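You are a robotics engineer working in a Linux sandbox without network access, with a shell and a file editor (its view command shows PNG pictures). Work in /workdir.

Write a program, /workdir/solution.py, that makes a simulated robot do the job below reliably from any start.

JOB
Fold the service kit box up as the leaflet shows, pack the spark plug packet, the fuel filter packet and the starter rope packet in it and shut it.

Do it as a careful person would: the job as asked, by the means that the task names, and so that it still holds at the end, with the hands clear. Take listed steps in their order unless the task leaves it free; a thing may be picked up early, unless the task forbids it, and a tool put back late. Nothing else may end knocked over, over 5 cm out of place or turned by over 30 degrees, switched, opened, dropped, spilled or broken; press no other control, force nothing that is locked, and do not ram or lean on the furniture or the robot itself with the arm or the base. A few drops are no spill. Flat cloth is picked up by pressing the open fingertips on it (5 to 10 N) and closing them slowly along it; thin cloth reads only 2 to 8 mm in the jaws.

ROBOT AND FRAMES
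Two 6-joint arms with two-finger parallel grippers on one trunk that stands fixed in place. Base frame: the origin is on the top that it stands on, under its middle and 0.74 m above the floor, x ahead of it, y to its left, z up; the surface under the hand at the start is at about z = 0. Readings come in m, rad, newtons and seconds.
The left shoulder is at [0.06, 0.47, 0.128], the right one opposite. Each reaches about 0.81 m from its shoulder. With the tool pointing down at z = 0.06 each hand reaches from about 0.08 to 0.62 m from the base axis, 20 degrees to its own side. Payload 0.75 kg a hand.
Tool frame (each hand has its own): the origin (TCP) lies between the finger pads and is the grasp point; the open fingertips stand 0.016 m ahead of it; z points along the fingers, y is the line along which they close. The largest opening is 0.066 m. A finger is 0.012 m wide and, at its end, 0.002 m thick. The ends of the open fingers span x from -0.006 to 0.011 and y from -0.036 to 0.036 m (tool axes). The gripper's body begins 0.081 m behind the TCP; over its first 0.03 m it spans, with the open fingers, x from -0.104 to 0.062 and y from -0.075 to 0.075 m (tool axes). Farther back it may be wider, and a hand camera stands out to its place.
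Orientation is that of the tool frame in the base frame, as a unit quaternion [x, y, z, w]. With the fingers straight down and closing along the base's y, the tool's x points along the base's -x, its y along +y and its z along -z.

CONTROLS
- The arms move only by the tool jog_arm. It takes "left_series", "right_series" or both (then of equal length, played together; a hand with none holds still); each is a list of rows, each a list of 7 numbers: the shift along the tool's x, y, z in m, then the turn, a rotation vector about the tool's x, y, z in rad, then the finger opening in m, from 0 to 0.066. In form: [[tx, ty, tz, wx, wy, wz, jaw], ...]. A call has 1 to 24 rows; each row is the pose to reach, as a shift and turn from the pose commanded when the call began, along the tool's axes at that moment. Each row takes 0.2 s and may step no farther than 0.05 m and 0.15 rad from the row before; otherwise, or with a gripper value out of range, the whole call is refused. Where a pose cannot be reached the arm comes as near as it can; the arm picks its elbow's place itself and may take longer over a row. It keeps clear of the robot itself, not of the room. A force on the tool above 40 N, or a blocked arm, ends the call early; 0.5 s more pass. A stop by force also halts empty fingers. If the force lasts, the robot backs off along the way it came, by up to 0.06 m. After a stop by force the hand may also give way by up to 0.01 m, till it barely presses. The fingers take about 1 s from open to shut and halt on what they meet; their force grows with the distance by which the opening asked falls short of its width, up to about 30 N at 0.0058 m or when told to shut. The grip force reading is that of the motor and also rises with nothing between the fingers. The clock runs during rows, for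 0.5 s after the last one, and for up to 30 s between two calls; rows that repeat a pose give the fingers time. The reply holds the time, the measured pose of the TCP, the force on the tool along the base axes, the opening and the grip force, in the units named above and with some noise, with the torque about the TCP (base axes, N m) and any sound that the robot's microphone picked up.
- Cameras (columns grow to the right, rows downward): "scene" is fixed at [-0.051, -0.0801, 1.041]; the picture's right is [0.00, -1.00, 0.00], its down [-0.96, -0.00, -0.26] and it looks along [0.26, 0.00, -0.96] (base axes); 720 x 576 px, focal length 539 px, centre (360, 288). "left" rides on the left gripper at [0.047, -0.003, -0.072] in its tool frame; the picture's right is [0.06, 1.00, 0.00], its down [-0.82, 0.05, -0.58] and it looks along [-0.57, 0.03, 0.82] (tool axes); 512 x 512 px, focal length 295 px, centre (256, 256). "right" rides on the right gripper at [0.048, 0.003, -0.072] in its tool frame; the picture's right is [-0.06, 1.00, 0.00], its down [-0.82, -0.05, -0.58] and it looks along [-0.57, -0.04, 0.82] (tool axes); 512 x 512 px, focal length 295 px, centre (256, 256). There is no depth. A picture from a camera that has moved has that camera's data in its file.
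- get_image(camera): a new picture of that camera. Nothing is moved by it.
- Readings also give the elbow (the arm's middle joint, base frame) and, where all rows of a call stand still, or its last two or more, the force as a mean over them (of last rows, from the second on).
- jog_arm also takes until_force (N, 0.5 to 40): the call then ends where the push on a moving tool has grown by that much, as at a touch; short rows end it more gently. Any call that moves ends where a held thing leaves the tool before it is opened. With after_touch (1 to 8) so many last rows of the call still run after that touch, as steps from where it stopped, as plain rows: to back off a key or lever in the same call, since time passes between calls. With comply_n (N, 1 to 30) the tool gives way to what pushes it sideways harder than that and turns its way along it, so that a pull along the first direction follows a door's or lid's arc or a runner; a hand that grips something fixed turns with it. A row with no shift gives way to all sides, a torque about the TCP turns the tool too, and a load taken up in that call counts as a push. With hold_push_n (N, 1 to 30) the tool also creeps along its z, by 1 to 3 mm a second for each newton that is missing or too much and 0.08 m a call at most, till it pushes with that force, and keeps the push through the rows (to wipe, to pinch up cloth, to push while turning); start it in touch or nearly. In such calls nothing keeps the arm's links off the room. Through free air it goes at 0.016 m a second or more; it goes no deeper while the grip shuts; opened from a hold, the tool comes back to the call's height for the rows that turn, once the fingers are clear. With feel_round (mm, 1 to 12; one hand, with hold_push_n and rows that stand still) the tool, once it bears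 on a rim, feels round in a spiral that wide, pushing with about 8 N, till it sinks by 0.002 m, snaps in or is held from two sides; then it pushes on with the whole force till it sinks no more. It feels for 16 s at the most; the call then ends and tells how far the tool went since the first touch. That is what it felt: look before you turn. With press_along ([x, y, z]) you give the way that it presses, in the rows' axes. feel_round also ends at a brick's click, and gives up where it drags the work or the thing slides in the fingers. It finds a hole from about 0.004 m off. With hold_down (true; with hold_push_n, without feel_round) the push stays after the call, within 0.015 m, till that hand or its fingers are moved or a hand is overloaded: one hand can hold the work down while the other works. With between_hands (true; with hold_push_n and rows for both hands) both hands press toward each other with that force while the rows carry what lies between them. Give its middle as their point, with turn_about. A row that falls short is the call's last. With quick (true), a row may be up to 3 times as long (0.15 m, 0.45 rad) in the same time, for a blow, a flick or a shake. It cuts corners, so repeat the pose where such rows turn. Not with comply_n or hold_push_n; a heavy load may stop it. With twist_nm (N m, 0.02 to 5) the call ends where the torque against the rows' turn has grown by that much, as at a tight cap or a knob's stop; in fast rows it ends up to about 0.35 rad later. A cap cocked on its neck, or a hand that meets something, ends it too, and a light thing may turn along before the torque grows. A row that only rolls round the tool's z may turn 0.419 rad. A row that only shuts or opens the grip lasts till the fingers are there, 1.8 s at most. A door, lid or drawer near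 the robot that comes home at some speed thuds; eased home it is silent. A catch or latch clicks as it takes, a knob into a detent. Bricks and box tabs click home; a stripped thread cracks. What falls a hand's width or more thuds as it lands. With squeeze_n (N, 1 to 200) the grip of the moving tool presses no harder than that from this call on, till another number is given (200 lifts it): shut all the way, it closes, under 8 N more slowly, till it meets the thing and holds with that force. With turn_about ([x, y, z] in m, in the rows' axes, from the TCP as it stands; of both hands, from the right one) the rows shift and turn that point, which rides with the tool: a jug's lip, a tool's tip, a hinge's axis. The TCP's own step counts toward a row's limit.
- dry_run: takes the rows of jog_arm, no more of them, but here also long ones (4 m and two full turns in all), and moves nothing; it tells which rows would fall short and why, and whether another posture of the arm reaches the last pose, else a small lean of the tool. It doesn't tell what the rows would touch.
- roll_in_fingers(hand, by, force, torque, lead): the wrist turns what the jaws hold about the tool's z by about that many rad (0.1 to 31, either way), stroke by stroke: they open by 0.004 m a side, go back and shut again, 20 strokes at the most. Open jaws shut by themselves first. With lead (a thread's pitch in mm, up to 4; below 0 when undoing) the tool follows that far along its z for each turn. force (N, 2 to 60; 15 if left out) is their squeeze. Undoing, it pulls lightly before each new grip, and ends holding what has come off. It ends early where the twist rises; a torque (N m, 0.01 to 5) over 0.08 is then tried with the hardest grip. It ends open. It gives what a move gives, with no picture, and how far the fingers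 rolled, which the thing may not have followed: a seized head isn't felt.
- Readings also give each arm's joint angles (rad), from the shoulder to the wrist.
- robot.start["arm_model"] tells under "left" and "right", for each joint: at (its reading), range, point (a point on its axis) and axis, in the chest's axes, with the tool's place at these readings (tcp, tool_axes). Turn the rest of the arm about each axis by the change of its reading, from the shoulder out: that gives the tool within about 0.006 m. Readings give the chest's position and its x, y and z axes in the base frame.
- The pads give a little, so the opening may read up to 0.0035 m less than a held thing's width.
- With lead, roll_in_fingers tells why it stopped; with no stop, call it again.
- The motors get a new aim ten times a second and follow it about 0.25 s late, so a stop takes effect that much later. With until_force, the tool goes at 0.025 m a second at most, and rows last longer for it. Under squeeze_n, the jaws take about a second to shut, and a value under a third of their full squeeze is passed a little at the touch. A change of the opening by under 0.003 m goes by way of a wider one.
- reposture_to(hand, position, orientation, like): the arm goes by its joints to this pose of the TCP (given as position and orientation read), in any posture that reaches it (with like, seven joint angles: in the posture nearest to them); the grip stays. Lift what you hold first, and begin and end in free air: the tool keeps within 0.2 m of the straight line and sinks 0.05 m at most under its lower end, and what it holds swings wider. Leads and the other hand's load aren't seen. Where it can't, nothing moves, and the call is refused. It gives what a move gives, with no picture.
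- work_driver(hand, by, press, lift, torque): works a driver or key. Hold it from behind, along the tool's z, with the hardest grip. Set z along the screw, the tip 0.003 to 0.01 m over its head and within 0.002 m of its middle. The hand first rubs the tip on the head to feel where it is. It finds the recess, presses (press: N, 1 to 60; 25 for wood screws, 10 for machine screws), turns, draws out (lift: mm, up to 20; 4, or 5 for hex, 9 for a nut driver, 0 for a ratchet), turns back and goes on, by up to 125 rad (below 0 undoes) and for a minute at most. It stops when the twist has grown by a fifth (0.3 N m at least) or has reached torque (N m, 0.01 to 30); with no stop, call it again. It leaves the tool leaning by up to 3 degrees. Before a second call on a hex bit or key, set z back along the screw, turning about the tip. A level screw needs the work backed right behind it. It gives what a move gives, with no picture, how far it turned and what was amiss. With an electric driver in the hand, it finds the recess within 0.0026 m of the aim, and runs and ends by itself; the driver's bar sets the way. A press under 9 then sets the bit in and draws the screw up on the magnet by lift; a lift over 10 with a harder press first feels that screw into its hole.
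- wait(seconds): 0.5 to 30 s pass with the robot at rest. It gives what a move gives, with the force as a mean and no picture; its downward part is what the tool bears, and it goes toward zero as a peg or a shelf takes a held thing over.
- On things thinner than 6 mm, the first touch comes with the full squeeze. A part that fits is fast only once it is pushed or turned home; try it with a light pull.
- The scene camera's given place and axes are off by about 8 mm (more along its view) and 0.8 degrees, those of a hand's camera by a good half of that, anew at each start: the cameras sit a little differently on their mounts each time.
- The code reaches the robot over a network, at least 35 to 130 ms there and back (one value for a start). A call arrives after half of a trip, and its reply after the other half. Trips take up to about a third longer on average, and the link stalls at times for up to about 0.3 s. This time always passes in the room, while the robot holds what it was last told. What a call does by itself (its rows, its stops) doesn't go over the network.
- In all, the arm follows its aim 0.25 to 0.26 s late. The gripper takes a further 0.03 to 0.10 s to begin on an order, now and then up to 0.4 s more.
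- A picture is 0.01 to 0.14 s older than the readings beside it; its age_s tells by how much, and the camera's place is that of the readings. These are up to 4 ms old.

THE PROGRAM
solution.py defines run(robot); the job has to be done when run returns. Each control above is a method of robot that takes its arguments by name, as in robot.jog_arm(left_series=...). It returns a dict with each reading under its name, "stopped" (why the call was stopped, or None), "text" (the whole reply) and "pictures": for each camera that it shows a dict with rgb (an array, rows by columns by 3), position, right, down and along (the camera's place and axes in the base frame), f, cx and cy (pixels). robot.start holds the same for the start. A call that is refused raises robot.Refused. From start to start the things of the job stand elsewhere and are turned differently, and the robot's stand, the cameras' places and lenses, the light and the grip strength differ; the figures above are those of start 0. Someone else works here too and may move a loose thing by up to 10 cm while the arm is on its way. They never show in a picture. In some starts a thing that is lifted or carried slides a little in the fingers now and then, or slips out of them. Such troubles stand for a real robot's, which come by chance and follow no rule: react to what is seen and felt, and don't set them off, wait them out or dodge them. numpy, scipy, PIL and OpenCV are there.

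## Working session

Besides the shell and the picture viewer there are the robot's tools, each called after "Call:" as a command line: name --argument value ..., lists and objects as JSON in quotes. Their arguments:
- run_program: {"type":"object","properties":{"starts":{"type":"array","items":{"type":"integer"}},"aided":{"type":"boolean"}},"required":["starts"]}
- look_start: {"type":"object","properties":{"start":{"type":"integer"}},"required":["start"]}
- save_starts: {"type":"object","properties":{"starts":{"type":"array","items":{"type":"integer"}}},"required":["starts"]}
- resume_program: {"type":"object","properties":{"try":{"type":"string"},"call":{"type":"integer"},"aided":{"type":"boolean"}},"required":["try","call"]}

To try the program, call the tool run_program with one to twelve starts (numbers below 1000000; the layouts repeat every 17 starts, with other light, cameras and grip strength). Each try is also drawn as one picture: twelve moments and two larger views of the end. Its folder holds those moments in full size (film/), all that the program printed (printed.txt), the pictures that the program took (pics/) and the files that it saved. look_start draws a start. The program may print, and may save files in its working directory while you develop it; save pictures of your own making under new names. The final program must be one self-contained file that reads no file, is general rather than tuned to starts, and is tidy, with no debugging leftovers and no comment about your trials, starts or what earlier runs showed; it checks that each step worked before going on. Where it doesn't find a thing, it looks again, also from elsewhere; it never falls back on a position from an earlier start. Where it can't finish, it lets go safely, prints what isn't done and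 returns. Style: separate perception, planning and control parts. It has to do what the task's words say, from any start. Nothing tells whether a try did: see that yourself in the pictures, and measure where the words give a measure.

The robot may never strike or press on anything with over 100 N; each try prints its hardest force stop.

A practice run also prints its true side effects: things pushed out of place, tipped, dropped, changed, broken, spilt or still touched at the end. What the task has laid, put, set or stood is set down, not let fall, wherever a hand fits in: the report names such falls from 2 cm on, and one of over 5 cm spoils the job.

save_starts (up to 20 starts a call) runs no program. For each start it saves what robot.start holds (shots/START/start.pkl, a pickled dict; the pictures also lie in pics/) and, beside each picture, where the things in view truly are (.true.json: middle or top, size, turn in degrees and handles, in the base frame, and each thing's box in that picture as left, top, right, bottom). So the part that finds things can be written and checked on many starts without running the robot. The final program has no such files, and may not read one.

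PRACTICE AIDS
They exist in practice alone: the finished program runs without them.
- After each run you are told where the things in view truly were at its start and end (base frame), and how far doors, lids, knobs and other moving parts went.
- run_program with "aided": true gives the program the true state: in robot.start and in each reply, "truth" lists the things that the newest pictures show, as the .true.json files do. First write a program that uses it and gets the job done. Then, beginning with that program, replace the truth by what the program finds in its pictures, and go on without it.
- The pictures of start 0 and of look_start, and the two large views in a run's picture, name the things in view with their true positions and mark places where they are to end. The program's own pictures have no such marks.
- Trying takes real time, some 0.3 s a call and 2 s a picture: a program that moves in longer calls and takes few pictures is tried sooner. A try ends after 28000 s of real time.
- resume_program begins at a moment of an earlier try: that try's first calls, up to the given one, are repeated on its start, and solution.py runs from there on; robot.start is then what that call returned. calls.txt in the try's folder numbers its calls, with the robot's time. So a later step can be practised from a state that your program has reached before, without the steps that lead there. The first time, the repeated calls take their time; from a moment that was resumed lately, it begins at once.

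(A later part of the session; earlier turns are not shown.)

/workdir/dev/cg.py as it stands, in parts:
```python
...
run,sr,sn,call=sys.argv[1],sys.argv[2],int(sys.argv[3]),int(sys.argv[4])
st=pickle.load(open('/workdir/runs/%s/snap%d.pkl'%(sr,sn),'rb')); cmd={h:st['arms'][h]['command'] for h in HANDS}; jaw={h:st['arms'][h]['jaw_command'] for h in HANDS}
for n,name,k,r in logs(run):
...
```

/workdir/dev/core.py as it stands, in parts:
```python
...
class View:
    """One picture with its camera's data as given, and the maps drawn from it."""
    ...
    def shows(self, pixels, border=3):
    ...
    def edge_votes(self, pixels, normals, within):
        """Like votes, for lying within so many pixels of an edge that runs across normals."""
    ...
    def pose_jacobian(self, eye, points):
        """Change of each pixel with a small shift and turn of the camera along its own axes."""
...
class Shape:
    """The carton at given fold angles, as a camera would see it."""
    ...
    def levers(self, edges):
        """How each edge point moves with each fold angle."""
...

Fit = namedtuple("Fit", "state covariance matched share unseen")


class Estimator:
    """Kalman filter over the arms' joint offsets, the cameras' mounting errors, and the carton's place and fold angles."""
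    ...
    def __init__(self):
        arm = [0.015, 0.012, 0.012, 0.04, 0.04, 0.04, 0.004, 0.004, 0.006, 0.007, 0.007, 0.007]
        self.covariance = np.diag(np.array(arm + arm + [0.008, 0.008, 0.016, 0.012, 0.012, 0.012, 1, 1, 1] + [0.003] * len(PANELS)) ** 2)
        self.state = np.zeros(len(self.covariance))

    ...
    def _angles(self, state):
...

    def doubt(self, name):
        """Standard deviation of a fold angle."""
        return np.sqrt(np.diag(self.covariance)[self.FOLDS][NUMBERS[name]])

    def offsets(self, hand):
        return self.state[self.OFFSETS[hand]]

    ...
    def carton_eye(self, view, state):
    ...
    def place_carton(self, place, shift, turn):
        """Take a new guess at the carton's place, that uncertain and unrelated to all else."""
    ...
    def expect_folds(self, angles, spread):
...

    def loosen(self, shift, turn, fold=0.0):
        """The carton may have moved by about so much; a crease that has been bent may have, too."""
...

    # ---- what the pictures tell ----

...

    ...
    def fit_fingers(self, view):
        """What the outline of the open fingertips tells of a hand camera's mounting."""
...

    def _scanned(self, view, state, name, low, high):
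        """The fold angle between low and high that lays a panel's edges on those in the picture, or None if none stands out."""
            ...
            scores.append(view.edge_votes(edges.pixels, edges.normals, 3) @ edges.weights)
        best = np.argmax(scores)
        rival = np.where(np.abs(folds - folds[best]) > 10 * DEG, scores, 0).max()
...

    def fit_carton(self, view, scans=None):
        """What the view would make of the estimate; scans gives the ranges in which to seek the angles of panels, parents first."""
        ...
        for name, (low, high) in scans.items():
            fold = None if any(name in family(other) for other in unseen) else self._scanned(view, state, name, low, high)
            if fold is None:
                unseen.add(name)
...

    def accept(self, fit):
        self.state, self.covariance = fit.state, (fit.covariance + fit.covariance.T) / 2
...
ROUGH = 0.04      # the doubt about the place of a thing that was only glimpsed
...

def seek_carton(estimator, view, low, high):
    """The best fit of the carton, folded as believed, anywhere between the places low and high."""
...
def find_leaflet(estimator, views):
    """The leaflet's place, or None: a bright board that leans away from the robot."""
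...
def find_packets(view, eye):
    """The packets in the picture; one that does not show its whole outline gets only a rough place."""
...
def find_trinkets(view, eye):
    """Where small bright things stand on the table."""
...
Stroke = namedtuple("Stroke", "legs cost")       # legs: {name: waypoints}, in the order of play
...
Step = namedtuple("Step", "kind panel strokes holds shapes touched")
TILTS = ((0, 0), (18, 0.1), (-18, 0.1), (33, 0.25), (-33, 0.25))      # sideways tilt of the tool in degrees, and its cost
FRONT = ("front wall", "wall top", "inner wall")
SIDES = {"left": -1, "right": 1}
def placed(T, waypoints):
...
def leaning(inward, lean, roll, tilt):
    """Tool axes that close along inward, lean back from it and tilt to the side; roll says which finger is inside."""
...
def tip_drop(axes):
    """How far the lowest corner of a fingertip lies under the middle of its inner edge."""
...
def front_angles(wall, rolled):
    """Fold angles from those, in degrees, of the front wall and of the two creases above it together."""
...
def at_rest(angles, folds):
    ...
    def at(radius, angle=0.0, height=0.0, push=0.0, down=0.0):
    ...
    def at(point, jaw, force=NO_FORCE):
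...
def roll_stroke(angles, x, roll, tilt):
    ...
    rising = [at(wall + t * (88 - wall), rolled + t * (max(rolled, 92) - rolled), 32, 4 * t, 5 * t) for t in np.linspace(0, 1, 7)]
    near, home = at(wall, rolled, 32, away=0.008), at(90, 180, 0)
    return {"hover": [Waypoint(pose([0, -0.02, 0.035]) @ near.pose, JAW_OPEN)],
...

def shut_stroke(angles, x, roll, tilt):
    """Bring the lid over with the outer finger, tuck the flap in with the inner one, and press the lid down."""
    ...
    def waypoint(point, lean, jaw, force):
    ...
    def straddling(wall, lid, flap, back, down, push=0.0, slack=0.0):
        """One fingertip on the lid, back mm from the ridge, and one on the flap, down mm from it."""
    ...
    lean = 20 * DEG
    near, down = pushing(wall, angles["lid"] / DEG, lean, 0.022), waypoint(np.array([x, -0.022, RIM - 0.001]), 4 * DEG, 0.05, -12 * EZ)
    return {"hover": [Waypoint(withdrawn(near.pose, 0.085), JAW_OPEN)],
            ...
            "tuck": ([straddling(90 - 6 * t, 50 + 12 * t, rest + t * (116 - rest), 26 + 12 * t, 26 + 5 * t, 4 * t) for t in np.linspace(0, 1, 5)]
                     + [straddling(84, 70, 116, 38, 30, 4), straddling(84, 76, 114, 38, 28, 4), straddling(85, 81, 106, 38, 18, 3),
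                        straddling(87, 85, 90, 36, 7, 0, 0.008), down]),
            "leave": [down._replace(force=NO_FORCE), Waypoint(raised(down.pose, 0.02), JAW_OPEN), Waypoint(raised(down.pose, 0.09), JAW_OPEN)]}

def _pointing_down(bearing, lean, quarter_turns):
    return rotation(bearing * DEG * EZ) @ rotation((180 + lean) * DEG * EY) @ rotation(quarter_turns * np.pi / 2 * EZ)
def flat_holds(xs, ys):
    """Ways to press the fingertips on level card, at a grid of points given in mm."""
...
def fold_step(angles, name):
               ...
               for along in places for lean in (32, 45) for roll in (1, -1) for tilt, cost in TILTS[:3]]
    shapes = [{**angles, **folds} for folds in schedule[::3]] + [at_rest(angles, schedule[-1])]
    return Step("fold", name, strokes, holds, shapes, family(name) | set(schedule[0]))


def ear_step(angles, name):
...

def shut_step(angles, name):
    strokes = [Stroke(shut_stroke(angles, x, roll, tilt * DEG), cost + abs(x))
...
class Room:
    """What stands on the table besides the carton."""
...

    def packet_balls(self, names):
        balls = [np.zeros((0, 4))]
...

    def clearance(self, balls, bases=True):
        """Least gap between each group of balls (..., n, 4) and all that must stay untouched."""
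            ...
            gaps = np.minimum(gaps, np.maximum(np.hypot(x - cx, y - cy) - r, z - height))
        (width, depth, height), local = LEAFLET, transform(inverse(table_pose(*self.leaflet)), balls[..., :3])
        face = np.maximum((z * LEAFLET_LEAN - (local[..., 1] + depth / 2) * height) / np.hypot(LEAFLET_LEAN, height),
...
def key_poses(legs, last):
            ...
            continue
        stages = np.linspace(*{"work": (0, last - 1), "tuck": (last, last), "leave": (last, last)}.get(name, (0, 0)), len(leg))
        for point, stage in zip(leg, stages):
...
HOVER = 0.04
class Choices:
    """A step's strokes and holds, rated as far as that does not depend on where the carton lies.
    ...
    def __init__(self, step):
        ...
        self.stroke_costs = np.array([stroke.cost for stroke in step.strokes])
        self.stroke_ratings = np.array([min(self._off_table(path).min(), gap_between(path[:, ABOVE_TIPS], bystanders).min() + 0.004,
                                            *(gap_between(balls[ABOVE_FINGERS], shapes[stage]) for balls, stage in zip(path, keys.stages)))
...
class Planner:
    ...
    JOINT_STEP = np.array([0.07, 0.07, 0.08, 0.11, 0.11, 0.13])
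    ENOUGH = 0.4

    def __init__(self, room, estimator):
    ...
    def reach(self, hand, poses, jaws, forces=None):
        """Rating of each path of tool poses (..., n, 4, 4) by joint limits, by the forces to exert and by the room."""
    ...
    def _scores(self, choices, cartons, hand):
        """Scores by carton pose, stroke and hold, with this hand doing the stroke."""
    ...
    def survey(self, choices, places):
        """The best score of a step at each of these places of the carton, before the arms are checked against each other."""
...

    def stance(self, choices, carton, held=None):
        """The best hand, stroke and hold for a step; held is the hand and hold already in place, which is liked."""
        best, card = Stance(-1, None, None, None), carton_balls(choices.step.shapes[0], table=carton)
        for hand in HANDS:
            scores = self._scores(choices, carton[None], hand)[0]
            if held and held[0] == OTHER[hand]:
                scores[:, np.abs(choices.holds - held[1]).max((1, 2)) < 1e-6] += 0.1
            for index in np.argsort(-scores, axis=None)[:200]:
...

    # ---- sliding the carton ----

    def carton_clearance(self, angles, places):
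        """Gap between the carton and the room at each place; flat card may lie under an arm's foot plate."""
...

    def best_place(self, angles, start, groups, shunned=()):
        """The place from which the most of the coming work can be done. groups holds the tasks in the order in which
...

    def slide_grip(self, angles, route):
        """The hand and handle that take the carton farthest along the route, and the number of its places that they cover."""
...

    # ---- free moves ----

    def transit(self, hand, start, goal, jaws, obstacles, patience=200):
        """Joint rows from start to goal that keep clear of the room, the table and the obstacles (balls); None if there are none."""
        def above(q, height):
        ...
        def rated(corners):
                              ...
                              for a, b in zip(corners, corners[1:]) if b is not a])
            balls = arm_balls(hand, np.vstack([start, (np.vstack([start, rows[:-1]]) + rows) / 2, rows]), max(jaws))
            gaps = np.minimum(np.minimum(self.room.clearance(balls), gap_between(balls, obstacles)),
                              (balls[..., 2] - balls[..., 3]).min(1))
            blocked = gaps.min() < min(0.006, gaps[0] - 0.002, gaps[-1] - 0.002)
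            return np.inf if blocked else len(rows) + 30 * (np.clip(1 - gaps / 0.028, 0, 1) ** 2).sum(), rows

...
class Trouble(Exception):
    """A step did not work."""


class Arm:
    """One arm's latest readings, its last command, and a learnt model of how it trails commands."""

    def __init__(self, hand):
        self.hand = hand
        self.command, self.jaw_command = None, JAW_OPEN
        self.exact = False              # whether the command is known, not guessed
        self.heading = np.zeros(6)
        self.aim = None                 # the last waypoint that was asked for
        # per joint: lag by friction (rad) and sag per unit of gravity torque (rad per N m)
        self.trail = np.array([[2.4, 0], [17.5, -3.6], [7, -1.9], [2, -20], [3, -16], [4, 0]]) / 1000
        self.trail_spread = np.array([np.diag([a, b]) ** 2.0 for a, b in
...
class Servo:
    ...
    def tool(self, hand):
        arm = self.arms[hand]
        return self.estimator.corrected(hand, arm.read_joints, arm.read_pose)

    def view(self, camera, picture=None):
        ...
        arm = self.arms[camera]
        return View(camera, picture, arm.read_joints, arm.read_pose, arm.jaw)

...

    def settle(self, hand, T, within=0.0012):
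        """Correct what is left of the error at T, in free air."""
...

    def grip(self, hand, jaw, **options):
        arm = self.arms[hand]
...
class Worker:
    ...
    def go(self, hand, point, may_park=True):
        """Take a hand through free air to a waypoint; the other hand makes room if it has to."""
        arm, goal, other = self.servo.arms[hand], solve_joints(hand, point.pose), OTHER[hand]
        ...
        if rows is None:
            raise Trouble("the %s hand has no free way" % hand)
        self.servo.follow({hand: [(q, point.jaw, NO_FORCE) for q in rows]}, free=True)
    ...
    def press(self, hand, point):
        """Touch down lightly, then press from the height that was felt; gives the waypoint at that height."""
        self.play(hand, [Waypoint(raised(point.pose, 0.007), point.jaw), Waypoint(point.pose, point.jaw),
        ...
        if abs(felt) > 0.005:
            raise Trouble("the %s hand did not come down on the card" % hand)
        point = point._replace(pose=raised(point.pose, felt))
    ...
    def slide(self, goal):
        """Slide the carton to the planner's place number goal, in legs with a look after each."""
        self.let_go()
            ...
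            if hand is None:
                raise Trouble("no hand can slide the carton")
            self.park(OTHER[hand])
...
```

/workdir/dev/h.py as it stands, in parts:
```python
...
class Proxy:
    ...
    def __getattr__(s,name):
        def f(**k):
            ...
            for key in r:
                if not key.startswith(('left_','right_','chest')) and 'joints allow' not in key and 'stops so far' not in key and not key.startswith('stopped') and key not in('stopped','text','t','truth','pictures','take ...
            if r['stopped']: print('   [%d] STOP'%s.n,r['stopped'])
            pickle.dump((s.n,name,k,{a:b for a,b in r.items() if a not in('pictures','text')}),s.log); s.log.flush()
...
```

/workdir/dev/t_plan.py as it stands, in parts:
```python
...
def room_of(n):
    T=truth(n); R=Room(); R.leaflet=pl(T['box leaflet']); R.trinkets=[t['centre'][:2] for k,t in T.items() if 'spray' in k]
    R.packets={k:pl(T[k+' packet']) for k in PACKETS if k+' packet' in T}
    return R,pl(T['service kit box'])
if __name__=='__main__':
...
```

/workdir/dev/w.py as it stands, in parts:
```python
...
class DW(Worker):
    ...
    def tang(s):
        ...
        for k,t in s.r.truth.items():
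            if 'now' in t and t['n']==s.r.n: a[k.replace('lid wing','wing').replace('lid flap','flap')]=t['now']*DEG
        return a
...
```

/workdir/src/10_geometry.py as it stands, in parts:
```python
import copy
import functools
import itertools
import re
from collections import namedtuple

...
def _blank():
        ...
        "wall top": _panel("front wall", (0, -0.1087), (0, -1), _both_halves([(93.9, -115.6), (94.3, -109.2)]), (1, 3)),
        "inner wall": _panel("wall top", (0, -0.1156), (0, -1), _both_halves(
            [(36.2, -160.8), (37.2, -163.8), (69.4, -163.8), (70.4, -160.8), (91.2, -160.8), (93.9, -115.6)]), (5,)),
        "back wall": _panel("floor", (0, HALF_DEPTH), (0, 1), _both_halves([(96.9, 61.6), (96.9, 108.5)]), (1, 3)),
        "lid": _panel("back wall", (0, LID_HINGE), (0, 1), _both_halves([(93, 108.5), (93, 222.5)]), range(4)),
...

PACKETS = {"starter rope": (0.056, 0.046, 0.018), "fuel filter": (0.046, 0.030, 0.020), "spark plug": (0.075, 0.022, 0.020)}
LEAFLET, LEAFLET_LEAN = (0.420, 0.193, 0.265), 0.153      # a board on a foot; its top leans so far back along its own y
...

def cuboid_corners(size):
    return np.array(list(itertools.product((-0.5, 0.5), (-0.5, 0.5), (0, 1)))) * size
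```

View /workdir/v/m.png

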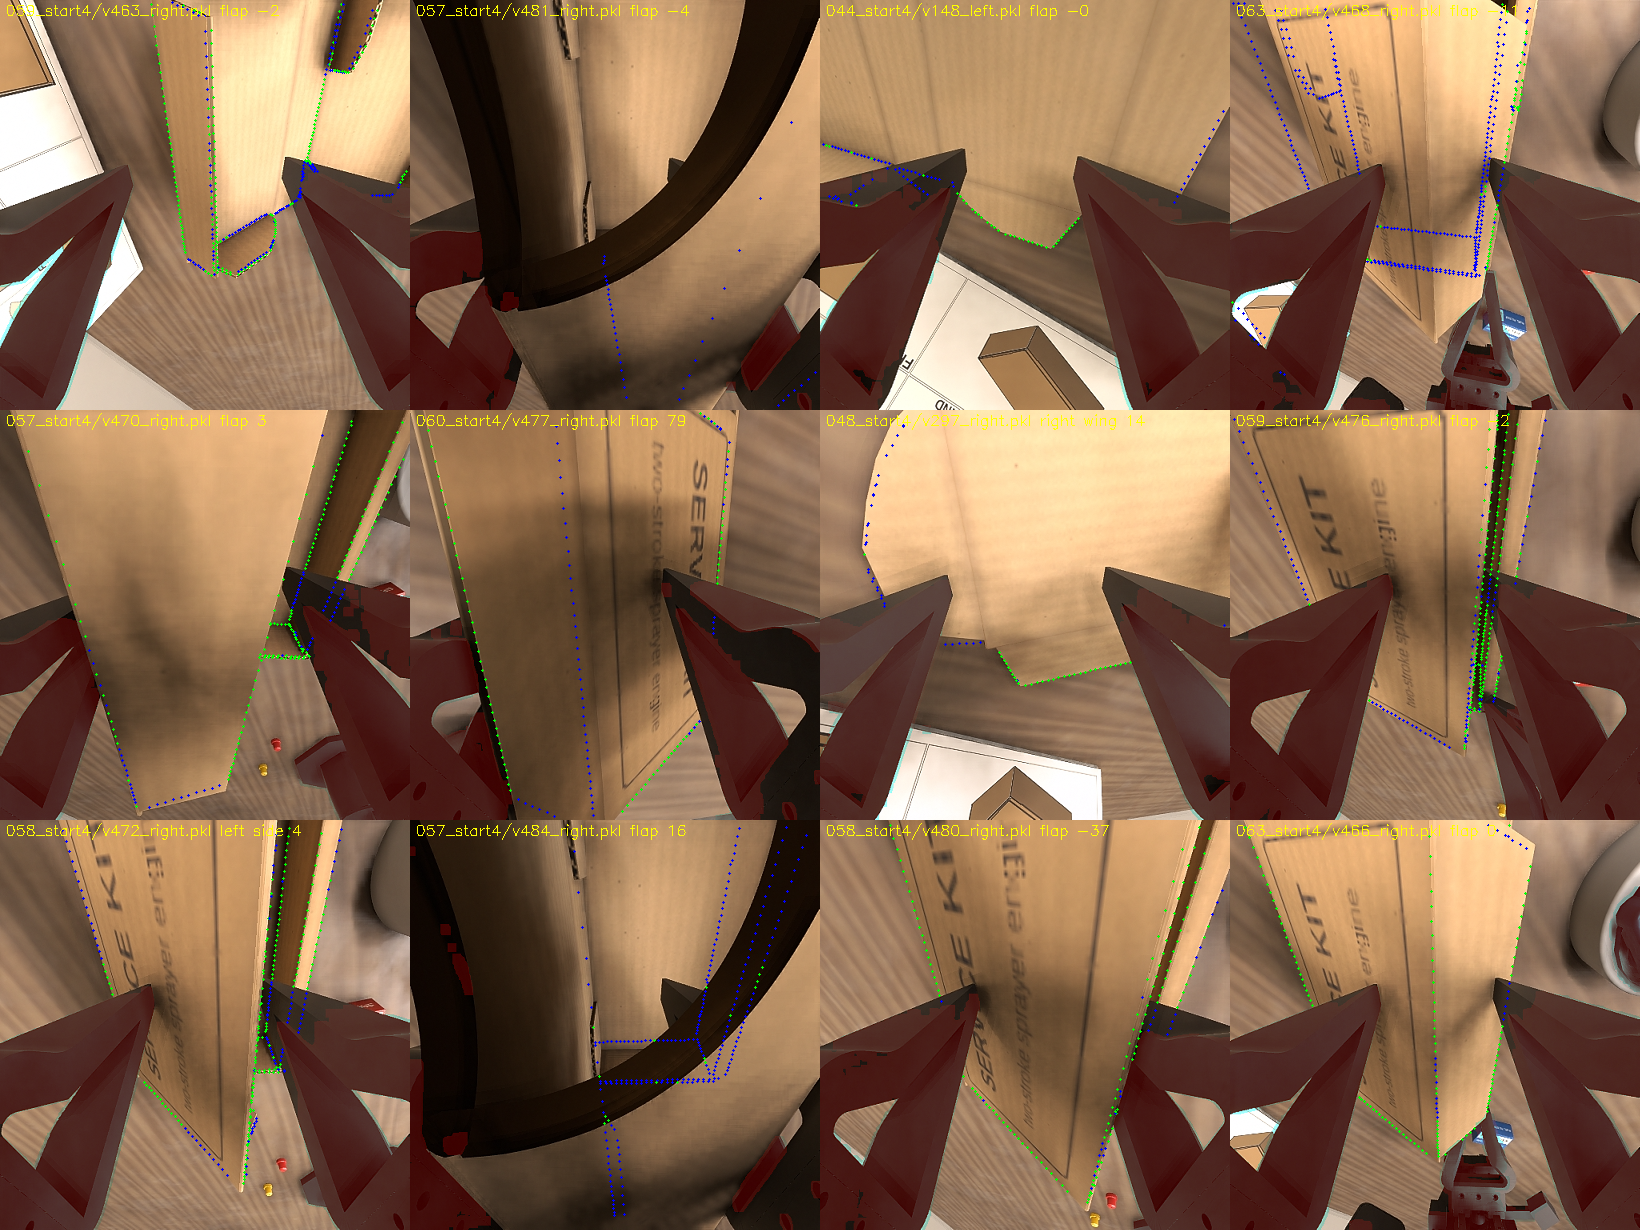

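```bash
cd /workdir
for r in 047 048 064; do echo "--- $r"; cat runs/${r}_start4/solution.py | head -40; head -30 runs/${r}_start4/printed.txt | cut -c1-200; done; echo; sed -n 8,30p runs/063_start4/printed.txt | cut -c1-200
```

```text
--- 047
import sys; sys.path.insert(0,'/workdir/dev')
from x import *
def run(robot):
    d=X(robot,('046_start4',257)); s=d; hand='right'
    T=inverse(s.carton)@s.servo.tool(hand); print(T.round(3)*1e3)
    def go(T,f,jaw=0.0):
        p=Waypoint(T,jaw,np.array(f,float)); s.play(hand,[p,p],0.004,onward=True); s.note(hand,p)
    go(T,(0,0,0)); go(T,(0,-3,6)); go(T,(0,-5,12))
    T=inverse(s.carton)@s.servo.tool(hand)
    for a in (8,16):
        go(turn_about(transform(T,TIP),a*DEG*EX)@T,(0,-5,8))
    go(T,(0,-5,0)); go(T,(0,0,-10)); s.snap()
    go(T,(0,0,0),0.03); go(raised(T,.06),(0,0,0),0.03)
[[ 1000.    -5.   -13.   -20.]
 [   -5. -1000.    12.   -54.]
 [  -13.   -12. -1000.    36.]
 [    0.     0.     0.  1000.]]
259   err [-0.3  0.3  0.4] f [ 0.  1. 10.] |F|14 w 18.3 hold [-0. -1. -1.] |F|19 box [0.142, -0.13, 0.002] -62.0 0 RBE=75 RS=90 RFE=90 FW=89 WT=89 IW=72 LFE=90 LS=90 LBE=84
261   err [-1.   0.3  2.4] f [ 0. -5. 15.] |F|17 w 16.6 hold [-1. -0. -0.] |F|19 box [0.142, -0.129, 0.003] -62.0 1 RBE=75 RS=90 RFE=90 BW=1 FW=89 WT=83 IW=82 LFE=90 LS=90 LBE=84
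263   err [-1.7 -1.5  5.3] f [-2. -2. 10.] |F|17 w 9.0 hold [-1. -0.  0.] |F|20 box [0.143, -0.128, 0.003] -63.0 2 RBE=75 RS=90 RFE=90 BW=2 FW=90 WT=70 IW=109 LFE=90 LS=90 LBE=84
265   err [-0.2 -0.1  0.4] f [-1. -5. 13.] |F|21 w 10.0 hold [-1.  0.  0.] |F|19 box [0.143, -0.128, 0.004] -63.0 2 RBE=75 RS=89 RFE=90 FW=90 WT=73 IW=107 LFE=90 LS=89 LBE=84
267   err [-0.1  0.6  1.5] f [-4. -5. 13.] |F|20 w 13.1 hold [-1. -0.  0.] |F|20 box [0.142, -0.128, 0.005] -63.0 2 RBE=75 RS=89 RFE=90 FW=90 WT=70 IW=108 LFE=90 LS=89 LBE=84
269   err [ 2.2 -6.1 -0.6] f [ 1. -4. -2.] |F|7 w 8.8 hold [-1. -2. -1.] |F|17 box [0.139, -0.13, 0.002] -60.0 0 RBE=74 RS=89 RFE=90 FW=90 WT=74 IW=106 LFE=90 LS=89 LBE=84
271   err [ 2.5 -6.4 -1. ] f [ -0.   2. -15.] |F|13 w 8.8 hold [-1. -1. -1.] |F|19 box [0.139, -0.131, 0.002] -60.0 0 RBE=74 RS=89 RFE=90 FW=90 WT=74 IW=106 LFE=90 LS=89 LBE=84
SNAP 271 
273   err [ 2.8 -4.9 -2.7] f [ 0.  1. -4.] |F|8 w 29.9 hold [-1. -1. -1.] |F|19 box [0.139, -0.131, 0.002] -60.0 0 RBE=74 RS=89 RFE=90 FW=90 WT=76 IW=102 LFE=90 LS=89 LBE=84
275   err [-4.  -0.7  5.7] f [ 3. -1.  7.] |F|8 w 29.9 hold [-1. -1. -1.] |F|17 box [0.139, -0.131, 0.002] -60.0 0 RBE=74 RS=89 RFE=90 FW=90 WT=77 IW=102 LFE=90 LS=89 LBE=84
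--- 048
import sys; sys.path.insert(0,'/workdir/dev')
from x import *
def run(robot):
    d=X(robot,('047_start4',271)); s=d; hand='right'
    T=inverse(s.carton)@s.servo.tool(hand)
    s.play(hand,[Waypoint(T,0.03),Waypoint(raised(T,0.07),0.03),Waypoint(raised(T,0.08),0.05)]); s.look(hand,False)
    axes=leaning(EY,0,-1,0)
    P=tool_at([0,-0.0555,0.051],axes)
    s.play(hand,[Waypoint(raised(P,0.02),0.0),Waypoint(raised(P,0.004),0.0),Waypoint(P,0.0)],0.006)
    for f in (6,14,22,30):
        p=Waypoint(P,0.0,-f*EZ); s.play(hand,[p,p],onward=True); s.note(hand,p)
    s.play(hand,[Waypoint(P,0.0),Waypoint(raised(P,0.05),0.05)],onward=True); s.look(hand,False); s.snap()
    for name in ('right wing','flap','left wing'):
        d.do(lift_step,name); d.do(fold_step,name); d.snap()
   refit None
273 look box [0.139, -0.131, 0.002] -60.0 0 RBE=74 RS=89 FW=90 WT=77 IW=102 LS=89 LBE=84
276   err [1.4 1.9 0.8] f [ -1.   1. -17.] |F|6 w 0.1 hold [ 0.  1. -1.] |F|17 box [0.139, -0.131, 0.002] -60.0 0 RBE=74 RS=89 FW=90 WT=78 IW=101 LS=89 LBE=84
   [277] heard click, click
278   err [ 2.2  2.  -1.2] f [ -0.  -1. -19.] |F|12 w 0.1 hold [ 0.  1. -1.] |F|15 box [0.139, -0.131, 0.002] -60.0 0 RBE=74 RS=89 FW=90 WT=82 IW=97 LS=89 LBE=84
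280   err [ 2.2  1.9 -1.5] f [ -0.  -1. -25.] |F|21 w 0.1 hold [ 0.  1. -1.] |F|17 box [0.139, -0.131, 0.002] -60.0 0 RBE=74 RS=89 FW=89 WT=84 IW=95 LS=89 LBE=84
282   err [ 2.2  1.7 -2.2] f [  1.  -2. -23.] |F|27 w 0.1 hold [ 0.  1. -1.] |F|16 box [0.139, -0.131, 0.002] -60.0 0 RBE=74 RS=89 FW=89 WT=89 IW=90 LS=89 LBE=84
   refit None
284 look box [0.138, -0.131, 0.002] -60.0 0 RBE=73 RS=89 FW=89 WT=89 IW=90 LS=89 LBE=84
SNAP 284 
== lift right wing right score 0.94 cost 0.00 hold (array([-35., 140.]), array([ 26., -26., -93.]))
297   err [-24.9  -2.    8.5] f [ -1.   2. -10.] |F|11 w 65.9 hold [-2.  2.  0.] |F|18 box [0.139, -0.131, 0.002] -60.0 0 RS=89 IW=90 LS=89 LBE=84
299   err [-19.6  -5.2   1.2] f [ 2. -1. -5.] |F|7 w 65.9 hold [-1.  2.  0.] |F|17 box [0.14, -0.132, 0.002] -60.0 0 RS=89 IW=90 LS=89 LBE=84
301 look box [0.139, -0.13, 0.002] -60.0 0 RS=89 IW=90 LS=89 LBE=84
== fold right wing right score 1.04 cost 0.00 hold (array([-35., 140.]), array([ 26., -26., -93.]))
306   err [-2.9 -3.1  2.4] f [ -2.   2. -11.] |F|6 w 30.9 hold [-3.  2.  0.] |F|13 box [0.139, -0.129, 0.002] -60.0 0 RS=89 IW=90 LS=89 LBE=84
308 look box [0.139, -0.129, 0.002] -60.0 0 RS=89 IW=90 LS=89 LBE=84
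SNAP 308 
== lift flap left score 0.85 cost 0.15 hold (array([ 50., 125.]), array([   0.,    0., -100.]))
   refit None
321   err [-2.7 -8.3  0.9] f [ -1. -10.  -6.] |F|12 w 66.1 hold [-1. -2.  1.] |F|22 box [0.142, -0.143, 0.002] -53.0 0 RBE=72 RS=89 RFE=90 FW=89 WT=89 IW=90 LBE=84
323   err [ -4.9 -22.5  -2.4] f [-2.  0. -6.] |F|7 w 66.1 hold [-1.  3.  1.] |F|13 box [0.145, -0.144, 0.002] -52.0 0 RBE=72 RS=89 RFE=90 WT=89 IW=90 LS=89 LBE=84
   refit (105, np.float64(0.6862745098039216))
325 look box [0.143, -0.146, 0.002] -52.0 0 RBE=72 RS=89 RFE=90 WT=89 IW=90 LS=89 LBE=84
== fold flap left score 1.05 cost 0.04 hold (array([ 50., 125.]), array([   0.,    0., -100.]))
330   err [-4.1 -4.7 -3.5] f [ 0. -0. -7.] |F|6 w 30.7 hold [-1.  0.  1.] |F|16 box [0.144, -0.145, 0.002] -52.0 0 RBE=72 RS=89 RFE=90 WT=89 IW=90 LS=89 LBE=84
   refit None
332 look box [0.144, -0.145, 0.002] -52.0 0 RBE=72 RS=89 RFE=90 WT=89 IW=90 LS=89 LBE=84
SNAP 332 
== lift left wing left score 1.00 cost 0.00 hold (array([ 65., 140.]), array([   0.,    0., -100.]))
--- 064
import sys; sys.path.insert(0,'/workdir/dev')
from x import *
class Y(X):
    def _shut(s,hand,legs):
        s.snap('hover'); s.play(hand, legs["reach"])
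        w=legs['work']
        s.play(hand, w[:7], onward=True); s.note(hand,w[6])
        s.play(hand, w[7:], onward=True); s.note(hand,w[-1]); s.snap()
        for p in legs['tuck']:
            s.play(hand,[p],0.005,onward=True); s.note(hand,p)
        s.snap('down')
        s.play(hand, legs["leave"], onward=True)
def run(robot):
    d=Y(robot,('060_start4',445)); s=d
    d.do(shut_step,'lid'); d.snap(); d.let_go()
    for k in range(3): d.servo.wait(10); d.state()
== shut lid right score 0.61 cost 0.03 hold (array([-84.7, -57.5]), array([ 74.,   0., -67.]))
   refit None
   refit None
SNAP 457 hover
460   err [-0.5 -0.6  0.3] f [-2. -2. -5.] |F|12 w 65.8 hold [-0. -1. -1.] |F|25 box [0.161, -0.079, 0.003] -130.0 1 RBE=90 RS=89 LF=50 BW=90 LLW=92 lid=6 FW=91 WT=90 IW=89 LFE=91 LS=89 LBE=90
462   err [-0.2 -1.1 -0. ] f [ 0. -3. -4.] |F|8 w 65.8 hold [-0. -1. -1.] |F|25 box [0.158, -0.078, 0.002] -131.0 1 RS=89 LF=50 BW=90 LLW=92 lid=50 FW=90 WT=90 IW=89 LFE=91 LS=89 LBE=90
SNAP 462 
464   err [ 1.2 -3.2  0.2] f [ 1.  1. -2.] |F|14 w 49.3 hold [-0. -0. -1.] |F|26 box [0.158, -0.078, 0.002] -131.0 0 RS=89 LF=50 BW=90 LLW=92 lid=49 FW=90 WT=90 IW=89 LFE=90 LS=89 LBE=90
466   err [ 0.6 -3.2  0.8] f [ 1.  2. -1.] |F|12 w 49.4 hold [-0. -0. -1.] |F|24 box [0.158, -0.078, 0.002] -131.0 0 RS=89 LF=66 BW=90 LLW=92 lid=51 FW=90 WT=90 IW=89 LFE=90 LS=89 LBE=90
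468   err [ 0.8 -2.2  1.2] f [ 0.  2. -0.] |F|12 w 49.4 hold [-0. -0. -1.] |F|25 box [0.158, -0.078, 0.002] -131.0 0 RS=89 LF=78 BW=87 LLW=92 lid=57 FW=90 WT=90 IW=89 LFE=90 LS=89 LBE=89
470   err [ 0.9 -1.3  1.1] f [0. 2. 2.] |F|10 w 45.8 hold [-0. -1. -1.] |F|25 box [0.158, -0.078, 0.002] -131.0 0 RBE=89 RS=89 LF=91 BW=82 LLW=91 lid=64 FW=89 WT=90 IW=89 LFE=90 LS=89
472   err [ 0.9 -0.9  1.6] f [1. 3. 1.] |F|11 w 41.1 hold [-0. -1. -1.] |F|24 box [0.162, -0.079, 0.002] -129.0 0 RBE=89 RS=89 LF=106 BW=82 LLW=91 lid=64 FW=89 WT=90 IW=89 LFE=90 LS=89 LBE=89
474   err [ 0.5 -0.2  1.7] f [-1.  2.  1.] |F|12 w 41.4 hold [-0. -1. -1.] |F|24 box [0.162, -0.079, 0.002] -129.0 0 RBE=89 RS=89 LF=107 BW=84 LLW=90 lid=69 FW=89 WT=90 IW=89 LFE=90 LS=89 LBE=89
476   err [0.5 0.9 1.5] f [-1.  1. -3.] |F|11 w 41.0 hold [-0. -1. -1.] |F|24 box [0.163, -0.079, 0.002] -128.0 0 RBE=89 RS=89 LF=108 BW=85 LLW=90 lid=73 FW=89 WT=91 IW=89 LFE=90 LS=89 LBE=89
478   err [-0.4  3.9 -0.2] f [-1.  0. -7.] |F|14 w 42.4 hold [-0. -1. -1.] |F|24 box [0.163, -0.079, 0.002] -128.0 0 RBE=89 RS=89 LF=107 BW=88 LLW=90 lid=77 FW=89 WT=91 IW=88 LFE=90 LS=89 LBE=89
480   err [-0.2  2.2 -0.1] f [-1. -2. -7.] |F|13 w 47.5 hold [-0. -2. -1.] |F|24 box [0.163, -0.079, 0.002] -128.0 1 RBE=90 RS=89 LF=95 BW=90 LLW=90 lid=82 FW=89 WT=91 IW=88 LFE=90 LS=89 LBE=90
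482   err [ 2.   4.9 -2.8] f [-1. -2. -8.] |F|4 w 50.3 hold [-0. -1. -1.] |F|24 box [0.163, -0.079, 0.002] -128.0 0 RBE=91 RS=90 LF=86 BW=90 LLW=90 lid=93 FW=89 WT=92 IW=88 LFE=90 LS=90 LBE=91
SNAP 482 down
484 look box [0.163, -0.079, 0.002] -128.0 0 RS=90 RLW=89 LF=85 LLW=90 lid=94 FW=90 WT=92 IW=88 LFE=90 LS=90 LBE=90
SNAP 484 
486  box [0.163, -0.079, 0.002] -128.0 0 RS=90 RLW=89 LF=85 LLW=90 lid=94 FW=89 WT=92 IW=88 LFE=90 LS=90 LBE=90
487  box [0.163, -0.079, 0.002] -128.0 0 RS=90 RLW=89 LF=85 LLW=90 lid=94 FW=89 WT=92 IW=88 LFE=90 LS=90 LBE=90
488  box [0.163, -0.079, 0.002] -128.0 0 RS=90 RLW=89 LF=85 LLW=90 lid=94 FW=89 WT=92 IW=88 LFE=90 LS=90 LBE=90

462   err [ 1.2 -2.8  0.8] f [ 0.  0. -3.] |F|12 w 48.9 hold [-2.  1. -1.] |F|23 box [0.158, -0.078, 0.002] -131.0 0 RS=89 RLW=91 LF=50 BW=90 LLW=92 lid=49 FW=90 WT=90 LFE=90 LS=89 LBE=90
464   err [ 0.9 -3.1  0.9] f [ 1.  1. -1.] |F|12 w 49.0 hold [-2.  1. -1.] |F|24 box [0.158, -0.078, 0.002] -131.0 0 RS=89 RLW=91 LF=62 BW=90 LLW=92 lid=52 FW=90 WT=90 LFE=90 LS=89 LBE=90
466   err [ 1.2 -4.5  1.7] f [1. 2. 1.] |F|11 w 49.4 hold [-2.  1. -1.] |F|24 box [0.158, -0.078, 0.002] -131.0 0 RS=89 RLW=91 LF=73 BW=90 LLW=92 lid=54 FW=90 WT=90 LFE=90 LS=89 LBE=90
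468   err [ 1.4 -5.   1.6] f [1. 2. 3.] |F|12 w 45.6 hold [-2.  1. -1.] |F|24 box [0.158, -0.078, 0.002] -131.0 0 RS=89 RLW=91 LF=80 LLW=92 lid=63 FW=90 WT=90 IW=89 LFE=90 LS=89 LBE=89
470   err [ 1.1 -6.4  1.8] f [1. 2. 3.] |F|10 w 36.3 hold [-2.  1. -1.] |F|24 box [0.159, -0.078, 0.002] -130.0 0 RS=89 RLW=91 LF=95 BW=83 LLW=91 lid=65 FW=90 WT=90 IW=89 LFE=90 LS=89
472   err [ 1.8 -5.4  1.2] f [1. 2. 2.] |F|12 w 40.0 hold [-2.  1. -1.] |F|24 box [0.159, -0.078, 0.002] -130.0 0 RS=89 RLW=90 LF=95 BW=84 LLW=90 lid=70 FW=90 WT=90 IW=89 LFE=90 LS=89
474   err [ 1.7 -4.6  1.6] f [-0.  1.  2.] |F|14 w 38.9 hold [-2.  1. -1.] |F|24 box [0.16, -0.078, 0.002] -130.0 0 RS=89 RLW=90 LF=94 BW=85 LLW=90 lid=75 FW=90 WT=90 IW=89 LFE=90 LS=89
476   err [ 0.6 -1.3  7.1] f [ -2.  -0. -10.] |F|14 w 39.8 hold [-2.  0. -1.] |F|25 box [0.16, -0.078, 0.002] -130.0 0 RS=89 RLW=90 LF=90 BW=85 LLW=90 lid=76 FW=90 WT=91 IW=89 LFE=90 LS=89
478   err [-0.   3.8 13.9] f [ -5.  -5. -19.] |F|17 w 48.7 hold [-2.  0. -1.] |F|24 box [0.16, -0.078, 0.002] -130.0 0 RS=89 RLW=90 LF=90 BW=85 LLW=90 lid=76 FW=90 WT=91 IW=88 LFE=90 LS=89
   [479] STOP stopped in row 3 (right hand): the force on the tool passed its limit at 51 N (the readings are from after the stop); the commanded pose is now the measured one
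Traceback (most recent call last):
  File "solution.py", line 15, in run
    d.do(shut_step,'lid'); d.snap(); d.let_go()
    ~~~~^^^^^^^^^^^^^^^^^
  File "/workdir/dev/w.py", line 44, in do
    s.perform(ch.step,st); s.look(st.hand,False)
    ~~~~~~~~~^^^^^^^^^^^^
  File "/workdir/dev/core.py", line 1547, in perform
    getattr(self, "_" + step.kind)(hand, legs)
```

```bash
cd /workdir; python - <<'E'
s=open('src/20_perception.py').read()
old=s[s.index("    def doubt(self"):s.index("    def offsets(")]
s=s.replace(old,'''    def doubt(self, name):
        """Standard deviation of a fold."""
        parts = [self.FOLDS.start + NUMBERS[part] for part in folded(name, 0)]
        return np.sqrt(self.covariance[np.ix_(parts, parts)].sum())

''')
old=s[s.index("    def _scanned("):s.index("        best = np.argmax(scores)")]
s=s.replace(old,'''    def _scanned(self, view, state, name, low, high, moving):
        """The fold between low and high that lays the edges of the moving panels on those in the picture, or None if none stands out."""
        eye, angles = self.carton_eye(view, state), self._angles(state)
        folds, scores = np.arange(low, high, (0.7 if "lid" in moving else 1.5) * DEG), []
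        for fold in folds:
            edges = Shape({**angles, **folded(name, fold)}).edges(view, eye, moving)
            scores.append(view.edge_votes(edges.pixels, edges.normals, 3) @ edges.weights)
''')
s=s.replace('''            fold = None if any(name in family(other) for other in unseen) else self._scanned(view, state, name, low, high)
''','''            moving = family(name).difference(*(family(other) for other in scans if other in family(name) - {name}))
            fold = None if any(name in family(other) for other in unseen) else self._scanned(view, state, name, low, high, moving)
''')
s=s.replace('''    def accept(self, fit):''','''    def sensitivity(self, view, tool, name):
        """By how many pixels, all told, a panel's edges would move with its fold, were the view's camera riding on the pose tool."""
        eye, shape = inverse(self.carton) @ tool @ inverse(view.tool) @ view.given, Shape(self.angles)
        edges = shape.edges(view, eye, {name})
        moves = np.einsum("nij,nj->ni", view.pose_jacobian(eye, edges.points)[..., :3], shape.levers(edges)[:, NUMBERS[name]] @ eye[:3, :3])
        return np.sqrt(edges.weights @ (moves * edges.normals).sum(1) ** 2)

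    def accept(self, fit):''')
s=s.replace('''Fit = namedtuple("Fit", "state covariance matched share unseen")
''','''class Fit(namedtuple("Fit", "state covariance matched share unseen")):
    """A proposed estimate, the number and share of edge points that bear it out, and the panels that were sought in vain."""

    @property
    def good(self):
        return self.matched > 35 and self.share > 0.5
''')
s=s.replace("+ [0.003] * len(PANELS))","+ [0.001] * len(PANELS))")
open('src/20_perception.py','w').write(s)

s=open('src/10_geometry.py').read()
s=s.replace("from collections import namedtuple","from collections import Counter, namedtuple")
s=s.replace('''def cuboid_corners(size):
    return np.array(list(itertools.product((-0.5, 0.5), (-0.5, 0.5), (0, 1)))) * size
''','''def cuboid_corners(size):
    return np.array(list(itertools.product((-0.5, 0.5), (-0.5, 0.5), (0, 1)))) * size


def packet_balls(packet, frame=np.eye(4)):
    length, width, height = packet.size
    grid = itertools.product(*[np.linspace(-1, 1, int(side / 0.01) + 1) * (side / 2 - 0.007) for side in (length, width)])
    return balls_of(transform(frame @ table_pose(*packet.place), lifted(np.array(list(grid)), height - 0.007)), 0.008)
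''')
open('src/10_geometry.py','w').write(s)

s=open('src/30_strokes.py').read()
old=s[s.index('''    near, home = at(wall, rolled, 32, away=0.008), at(90, 180, 0)'''):s.index("def shut_stroke")]
s=s.replace(old,'''    near, tabs_down = at(wall, rolled, 32, away=0.008), at(89, 160, 0)
    # the tabs catch on the floor, and get past it only when the pinched wall is drawn upwards
    return {"hover": [Waypoint(pose([0, -0.02, 0.035]) @ near.pose, JAW_OPEN)],
            "reach": [near],
            "work": rising + [at(*state) for state in ((88, 110, 22, 5, 8), (88, 125, 13, 4, 9), (88, 140, 6, 3, 8), (89, 155, 0, 2, 6))],
            "tuck": [Waypoint(tabs_down.pose, 0.0, np.array([0, -0.4, 1]) * pull) for pull in (0, 0, 3, 6, 6, 9, 12, 12, 12, 12)],
            "leave": [Waypoint(at(90, 180, 0).pose, jaw) for jaw in (0.0, 0.03)] + [Waypoint(raised(tabs_down.pose, 0.065), 0.03)]}


def latch_stroke(x, roll, tilt):
    """Press on top of the rolled front wall till its tabs sink into the slots."""
    axes = leaning(EY, 0, roll, tilt)
    T = tool_at([x, -0.057, RIM + 0.001 + tip_drop(axes)], axes)
    return {"hover": [Waypoint(raised(T, 0.06), JAW_OPEN)],
            "reach": [Waypoint(raised(T, 0.02), 0.0), Waypoint(raised(T, 0.004), 0.0)],
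            "work": [Waypoint(T, 0.0, -push * EZ) for push in (0, 6, 12, 17, 22, 26, 26, 26)],
            "leave": [Waypoint(T, 0.0), Waypoint(raised(T, 0.05), 0.04)]}


''')
s=s.replace("waypoint(np.array([x, -0.022, RIM - 0.001]), 4 * DEG, 0.05, -12 * EZ)","waypoint(np.array([x, -0.022, RIM + 0.001]), 4 * DEG, 0.05, -7 * EZ)")
s=s.replace('''straddling(85, 81, 106, 38, 18, 3),
                        straddling(87, 85, 90, 36, 7, 0, 0.008), down]),''','''straddling(85, 81, 106, 38, 18, 3)]),
            "home": [straddling(87, 85, 90, 36, 7, 0, 0.008), down, down],''')
s=s.replace('''def shut_step(''','''def latch_step(angles, name):
    strokes = [Stroke(latch_stroke(x, roll, tilt * DEG), cost + abs(x)) for x in (0, -0.04, 0.04) for roll in (1, -1) for tilt, cost in TILTS]
    return Step("latch", name, strokes, flat_holds((-50, -20, 20, 50), (10, 25, 140)), [angles, {**angles, **front_angles(90, 180)}],
                set(FRONT) | {"left front ear", "right front ear"})


def shut_step(''')
s=s.rstrip('\n')+'''


def grasps(size):
    """Tool poses that take a packet, in its own frame, each with the width between the pads and a cost."""
    poses, widths, costs = [], [], []
    for closing, width, extra in ((EY, size[1], 0), (EX, size[0], 0.25))[:1 + (size[0] < 0.058)]:
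        for roll, lean, (skew, cost) in itertools.product((1, -1), (0, 16, -16, 32, -32, 46, -46), ((0, 0), (14, 0.3), (-14, 0.3))):
            axes = rotation(skew * DEG * EZ) @ leaning(closing, 0, roll, lean * DEG)
            poses.append(tool_at([0, 0, 0.004 + tip_drop(axes) - 0.007 * axes[2, 2]], axes, TIP - 0.007 * EZ))
            widths.append(width)
            costs.append(extra + cost + abs(lean) / 150)
    return np.array(poses), np.array(widths), np.array(costs)


def slots(name):
    """Poses for a packet in the carton, and their costs: side by side, and clear of the front, where the flap swings in."""
    best = {"starter rope": -0.006, "fuel filter": 0.048, "spark plug": -0.056}[name]
    places = np.array([(x, 0.005, yaw) for x in (best, best - 0.006, best + 0.006, -0.056, -0.028, 0, 0.028, 0.056) for yaw in (np.pi / 2, -np.pi / 2)])
    return pose(CARD * EZ) @ table_pose(*places.T), np.minimum(10 * np.abs(places[:, 0] - best), 0.5)


def in_carton(packet):
    """Whether a packet, placed in the carton's frame, lies on the floor and out of the way of the wings and the flap."""
    x, y, _ = transform(table_pose(*packet.place), cuboid_corners(packet.size)).T
    return np.abs(x).max() < 0.084 and y.min() > -0.044 and y.max() < 0.058


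def next_moves(angles, tries, latched):
    """The steps, as maker and panel, of which any may come next; none once the carton is ready to be packed.
    tries counts the steps made so far, and latched tells that the front's tabs are home."""
    degrees = {name: fold_of(angles, name) / DEG for name in PANELS}
    front_ears, back_ears = ([side + end for side in SIDES] for end in (" front ear", " back ear"))

    def creasing(names, good, bearable):
        return [(lift_step if degrees[name] < 5 else fold_step, name) for name in names
                if degrees[name] < (good if tries[fold_step, name] < 3 else bearable)]

    def turning_in(names, good, bearable):
        return [(ear_step, name) for name in names if degrees[name] < (good if tries[ear_step, name] < 2 + 2 * latched else bearable)]

    wall, rolled = degrees["front wall"], degrees["inner wall"]
    if wall > 82 and rolled > 168:
        if not latched and tries[latch_step, "inner wall"] < 3:
            return [(latch_step, "inner wall")]
        return (turning_in(back_ears, 83, 77) + creasing([side + " wing" for side in SIDES], 86, 80) + creasing(["flap"], 40, 30)
                or [(raise_step, "back wall")] * bool(degrees["back wall"] < 25))
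    sides = [side + " side" for side in SIDES if max(degrees[side + " front ear"], degrees[side + " back ear"]) < 40]
    return (creasing(sides, 80, 70) or turning_in(front_ears + back_ears, 76 if wall < 20 else 60, 60)
            or [(lift_step if wall + rolled < 5 else fold_step if min(wall, rolled) < 25 else roll_step, "inner wall")])


def scans_after(step):
    """The panels to measure after a step, parents first, each with the range in which its fold may lie."""
    ranges = {step.panel: (-50 if step.panel.endswith("ear") else -3, 100 if step.panel in ("back wall", "lid") else 115)}
    if step.panel == "inner wall":
        ranges = {"front wall": (-3, 97), "inner wall": (-3, 184)}
    if step.kind == "fold" and step.panel.endswith("side"):
        ranges.update({ear: (-60, 25) for ear in sorted(family(step.panel) - {step.panel})})
    return {name: np.array(limits) * DEG for name, limits in ranges.items()}


'''
s=s.replace('''    shapes = [{**angles, **folds} for folds in schedule[::3]] + [at_rest(angles, schedule[-1])]
''','''    shapes = [{**angles, **folds} for folds in schedule[::3]] + [at_rest(angles, schedule[-1])]
    if name.endswith("side"):      # the floor sets the ears back
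        shapes[-1].update({ear: -35 * DEG for ear in family(name) - {name}})
''')
open('src/30_strokes.py','w').write(s)

s=open('src/40_planner.py').read()
old=s[s.index("    def packet_balls(self"):s.index("    def clearance(")]
s=s.replace(old,'')
s=s.replace('''        (width, depth, height), local = LEAFLET,''','''        for packet in self.packets.values():
            beyond = np.abs(transform(inverse(table_pose(*packet.place)), balls[..., :3])) - np.array(packet.size) * [0.5, 0.5, 1]
            gaps = np.minimum(gaps, beyond.max(-1))
        if self.leaflet is None:
            return (gaps - radius).min(-1)
        (width, depth, height), local = LEAFLET,''')
s=s.replace('''"tuck": (last, last), "leave"''','''"tuck": (last, last), "home": (last, last), "leave"''')
s=s.replace('''    def stance(self, choices, carton, held=None):
        """The best hand, stroke and hold for a step; held is the hand and hold already in place, which is liked."""
''','''    def stance(self, choices, carton, held=None, failures=0):
        """The best hand, stroke and hold for a step; held is the hand and hold already in place, which is liked.
        After failures, others that are nearly as good get their turn."""
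''')
s=s.replace('''            scores = self._scores(choices, carton[None], hand)[0]
''','''            scores = self._scores(choices, carton[None], hand)[0]
            scores += 0.15 * min(failures, 2) * np.random.default_rng(failures).uniform(-1, 1, (len(scores), 1)) * (scores > 0.2)
''')
old=s[s.index("    def best_place("):s.index("    def slide_grip(")]
s=s.replace(old,'''    def best_place(self, angles, start, groups, shunned, enough):
        """The place from which the most of the coming work can be done. groups yields the tasks in the order in which
        they are due, each task a list of Choices; gives the place's number, or None if none allows a task of the first group."""
        costs, gaps, _ = self.slides(angles, start)
        usable = (gaps > 0.008) & (costs < 8)
        for place in shunned:
            usable &= self.effort(self.moves(place, self.places)) > 0.035
        candidates = np.flatnonzero(usable)
        draw = np.random.default_rng(len(shunned)).random(len(candidates))
        candidates = candidates[np.argsort(draw * (0.5 + costs[candidates]))[:420]]
        values = -0.9 * np.sqrt(costs[candidates]) + np.minimum(gaps[candidates], 0.04) * 10
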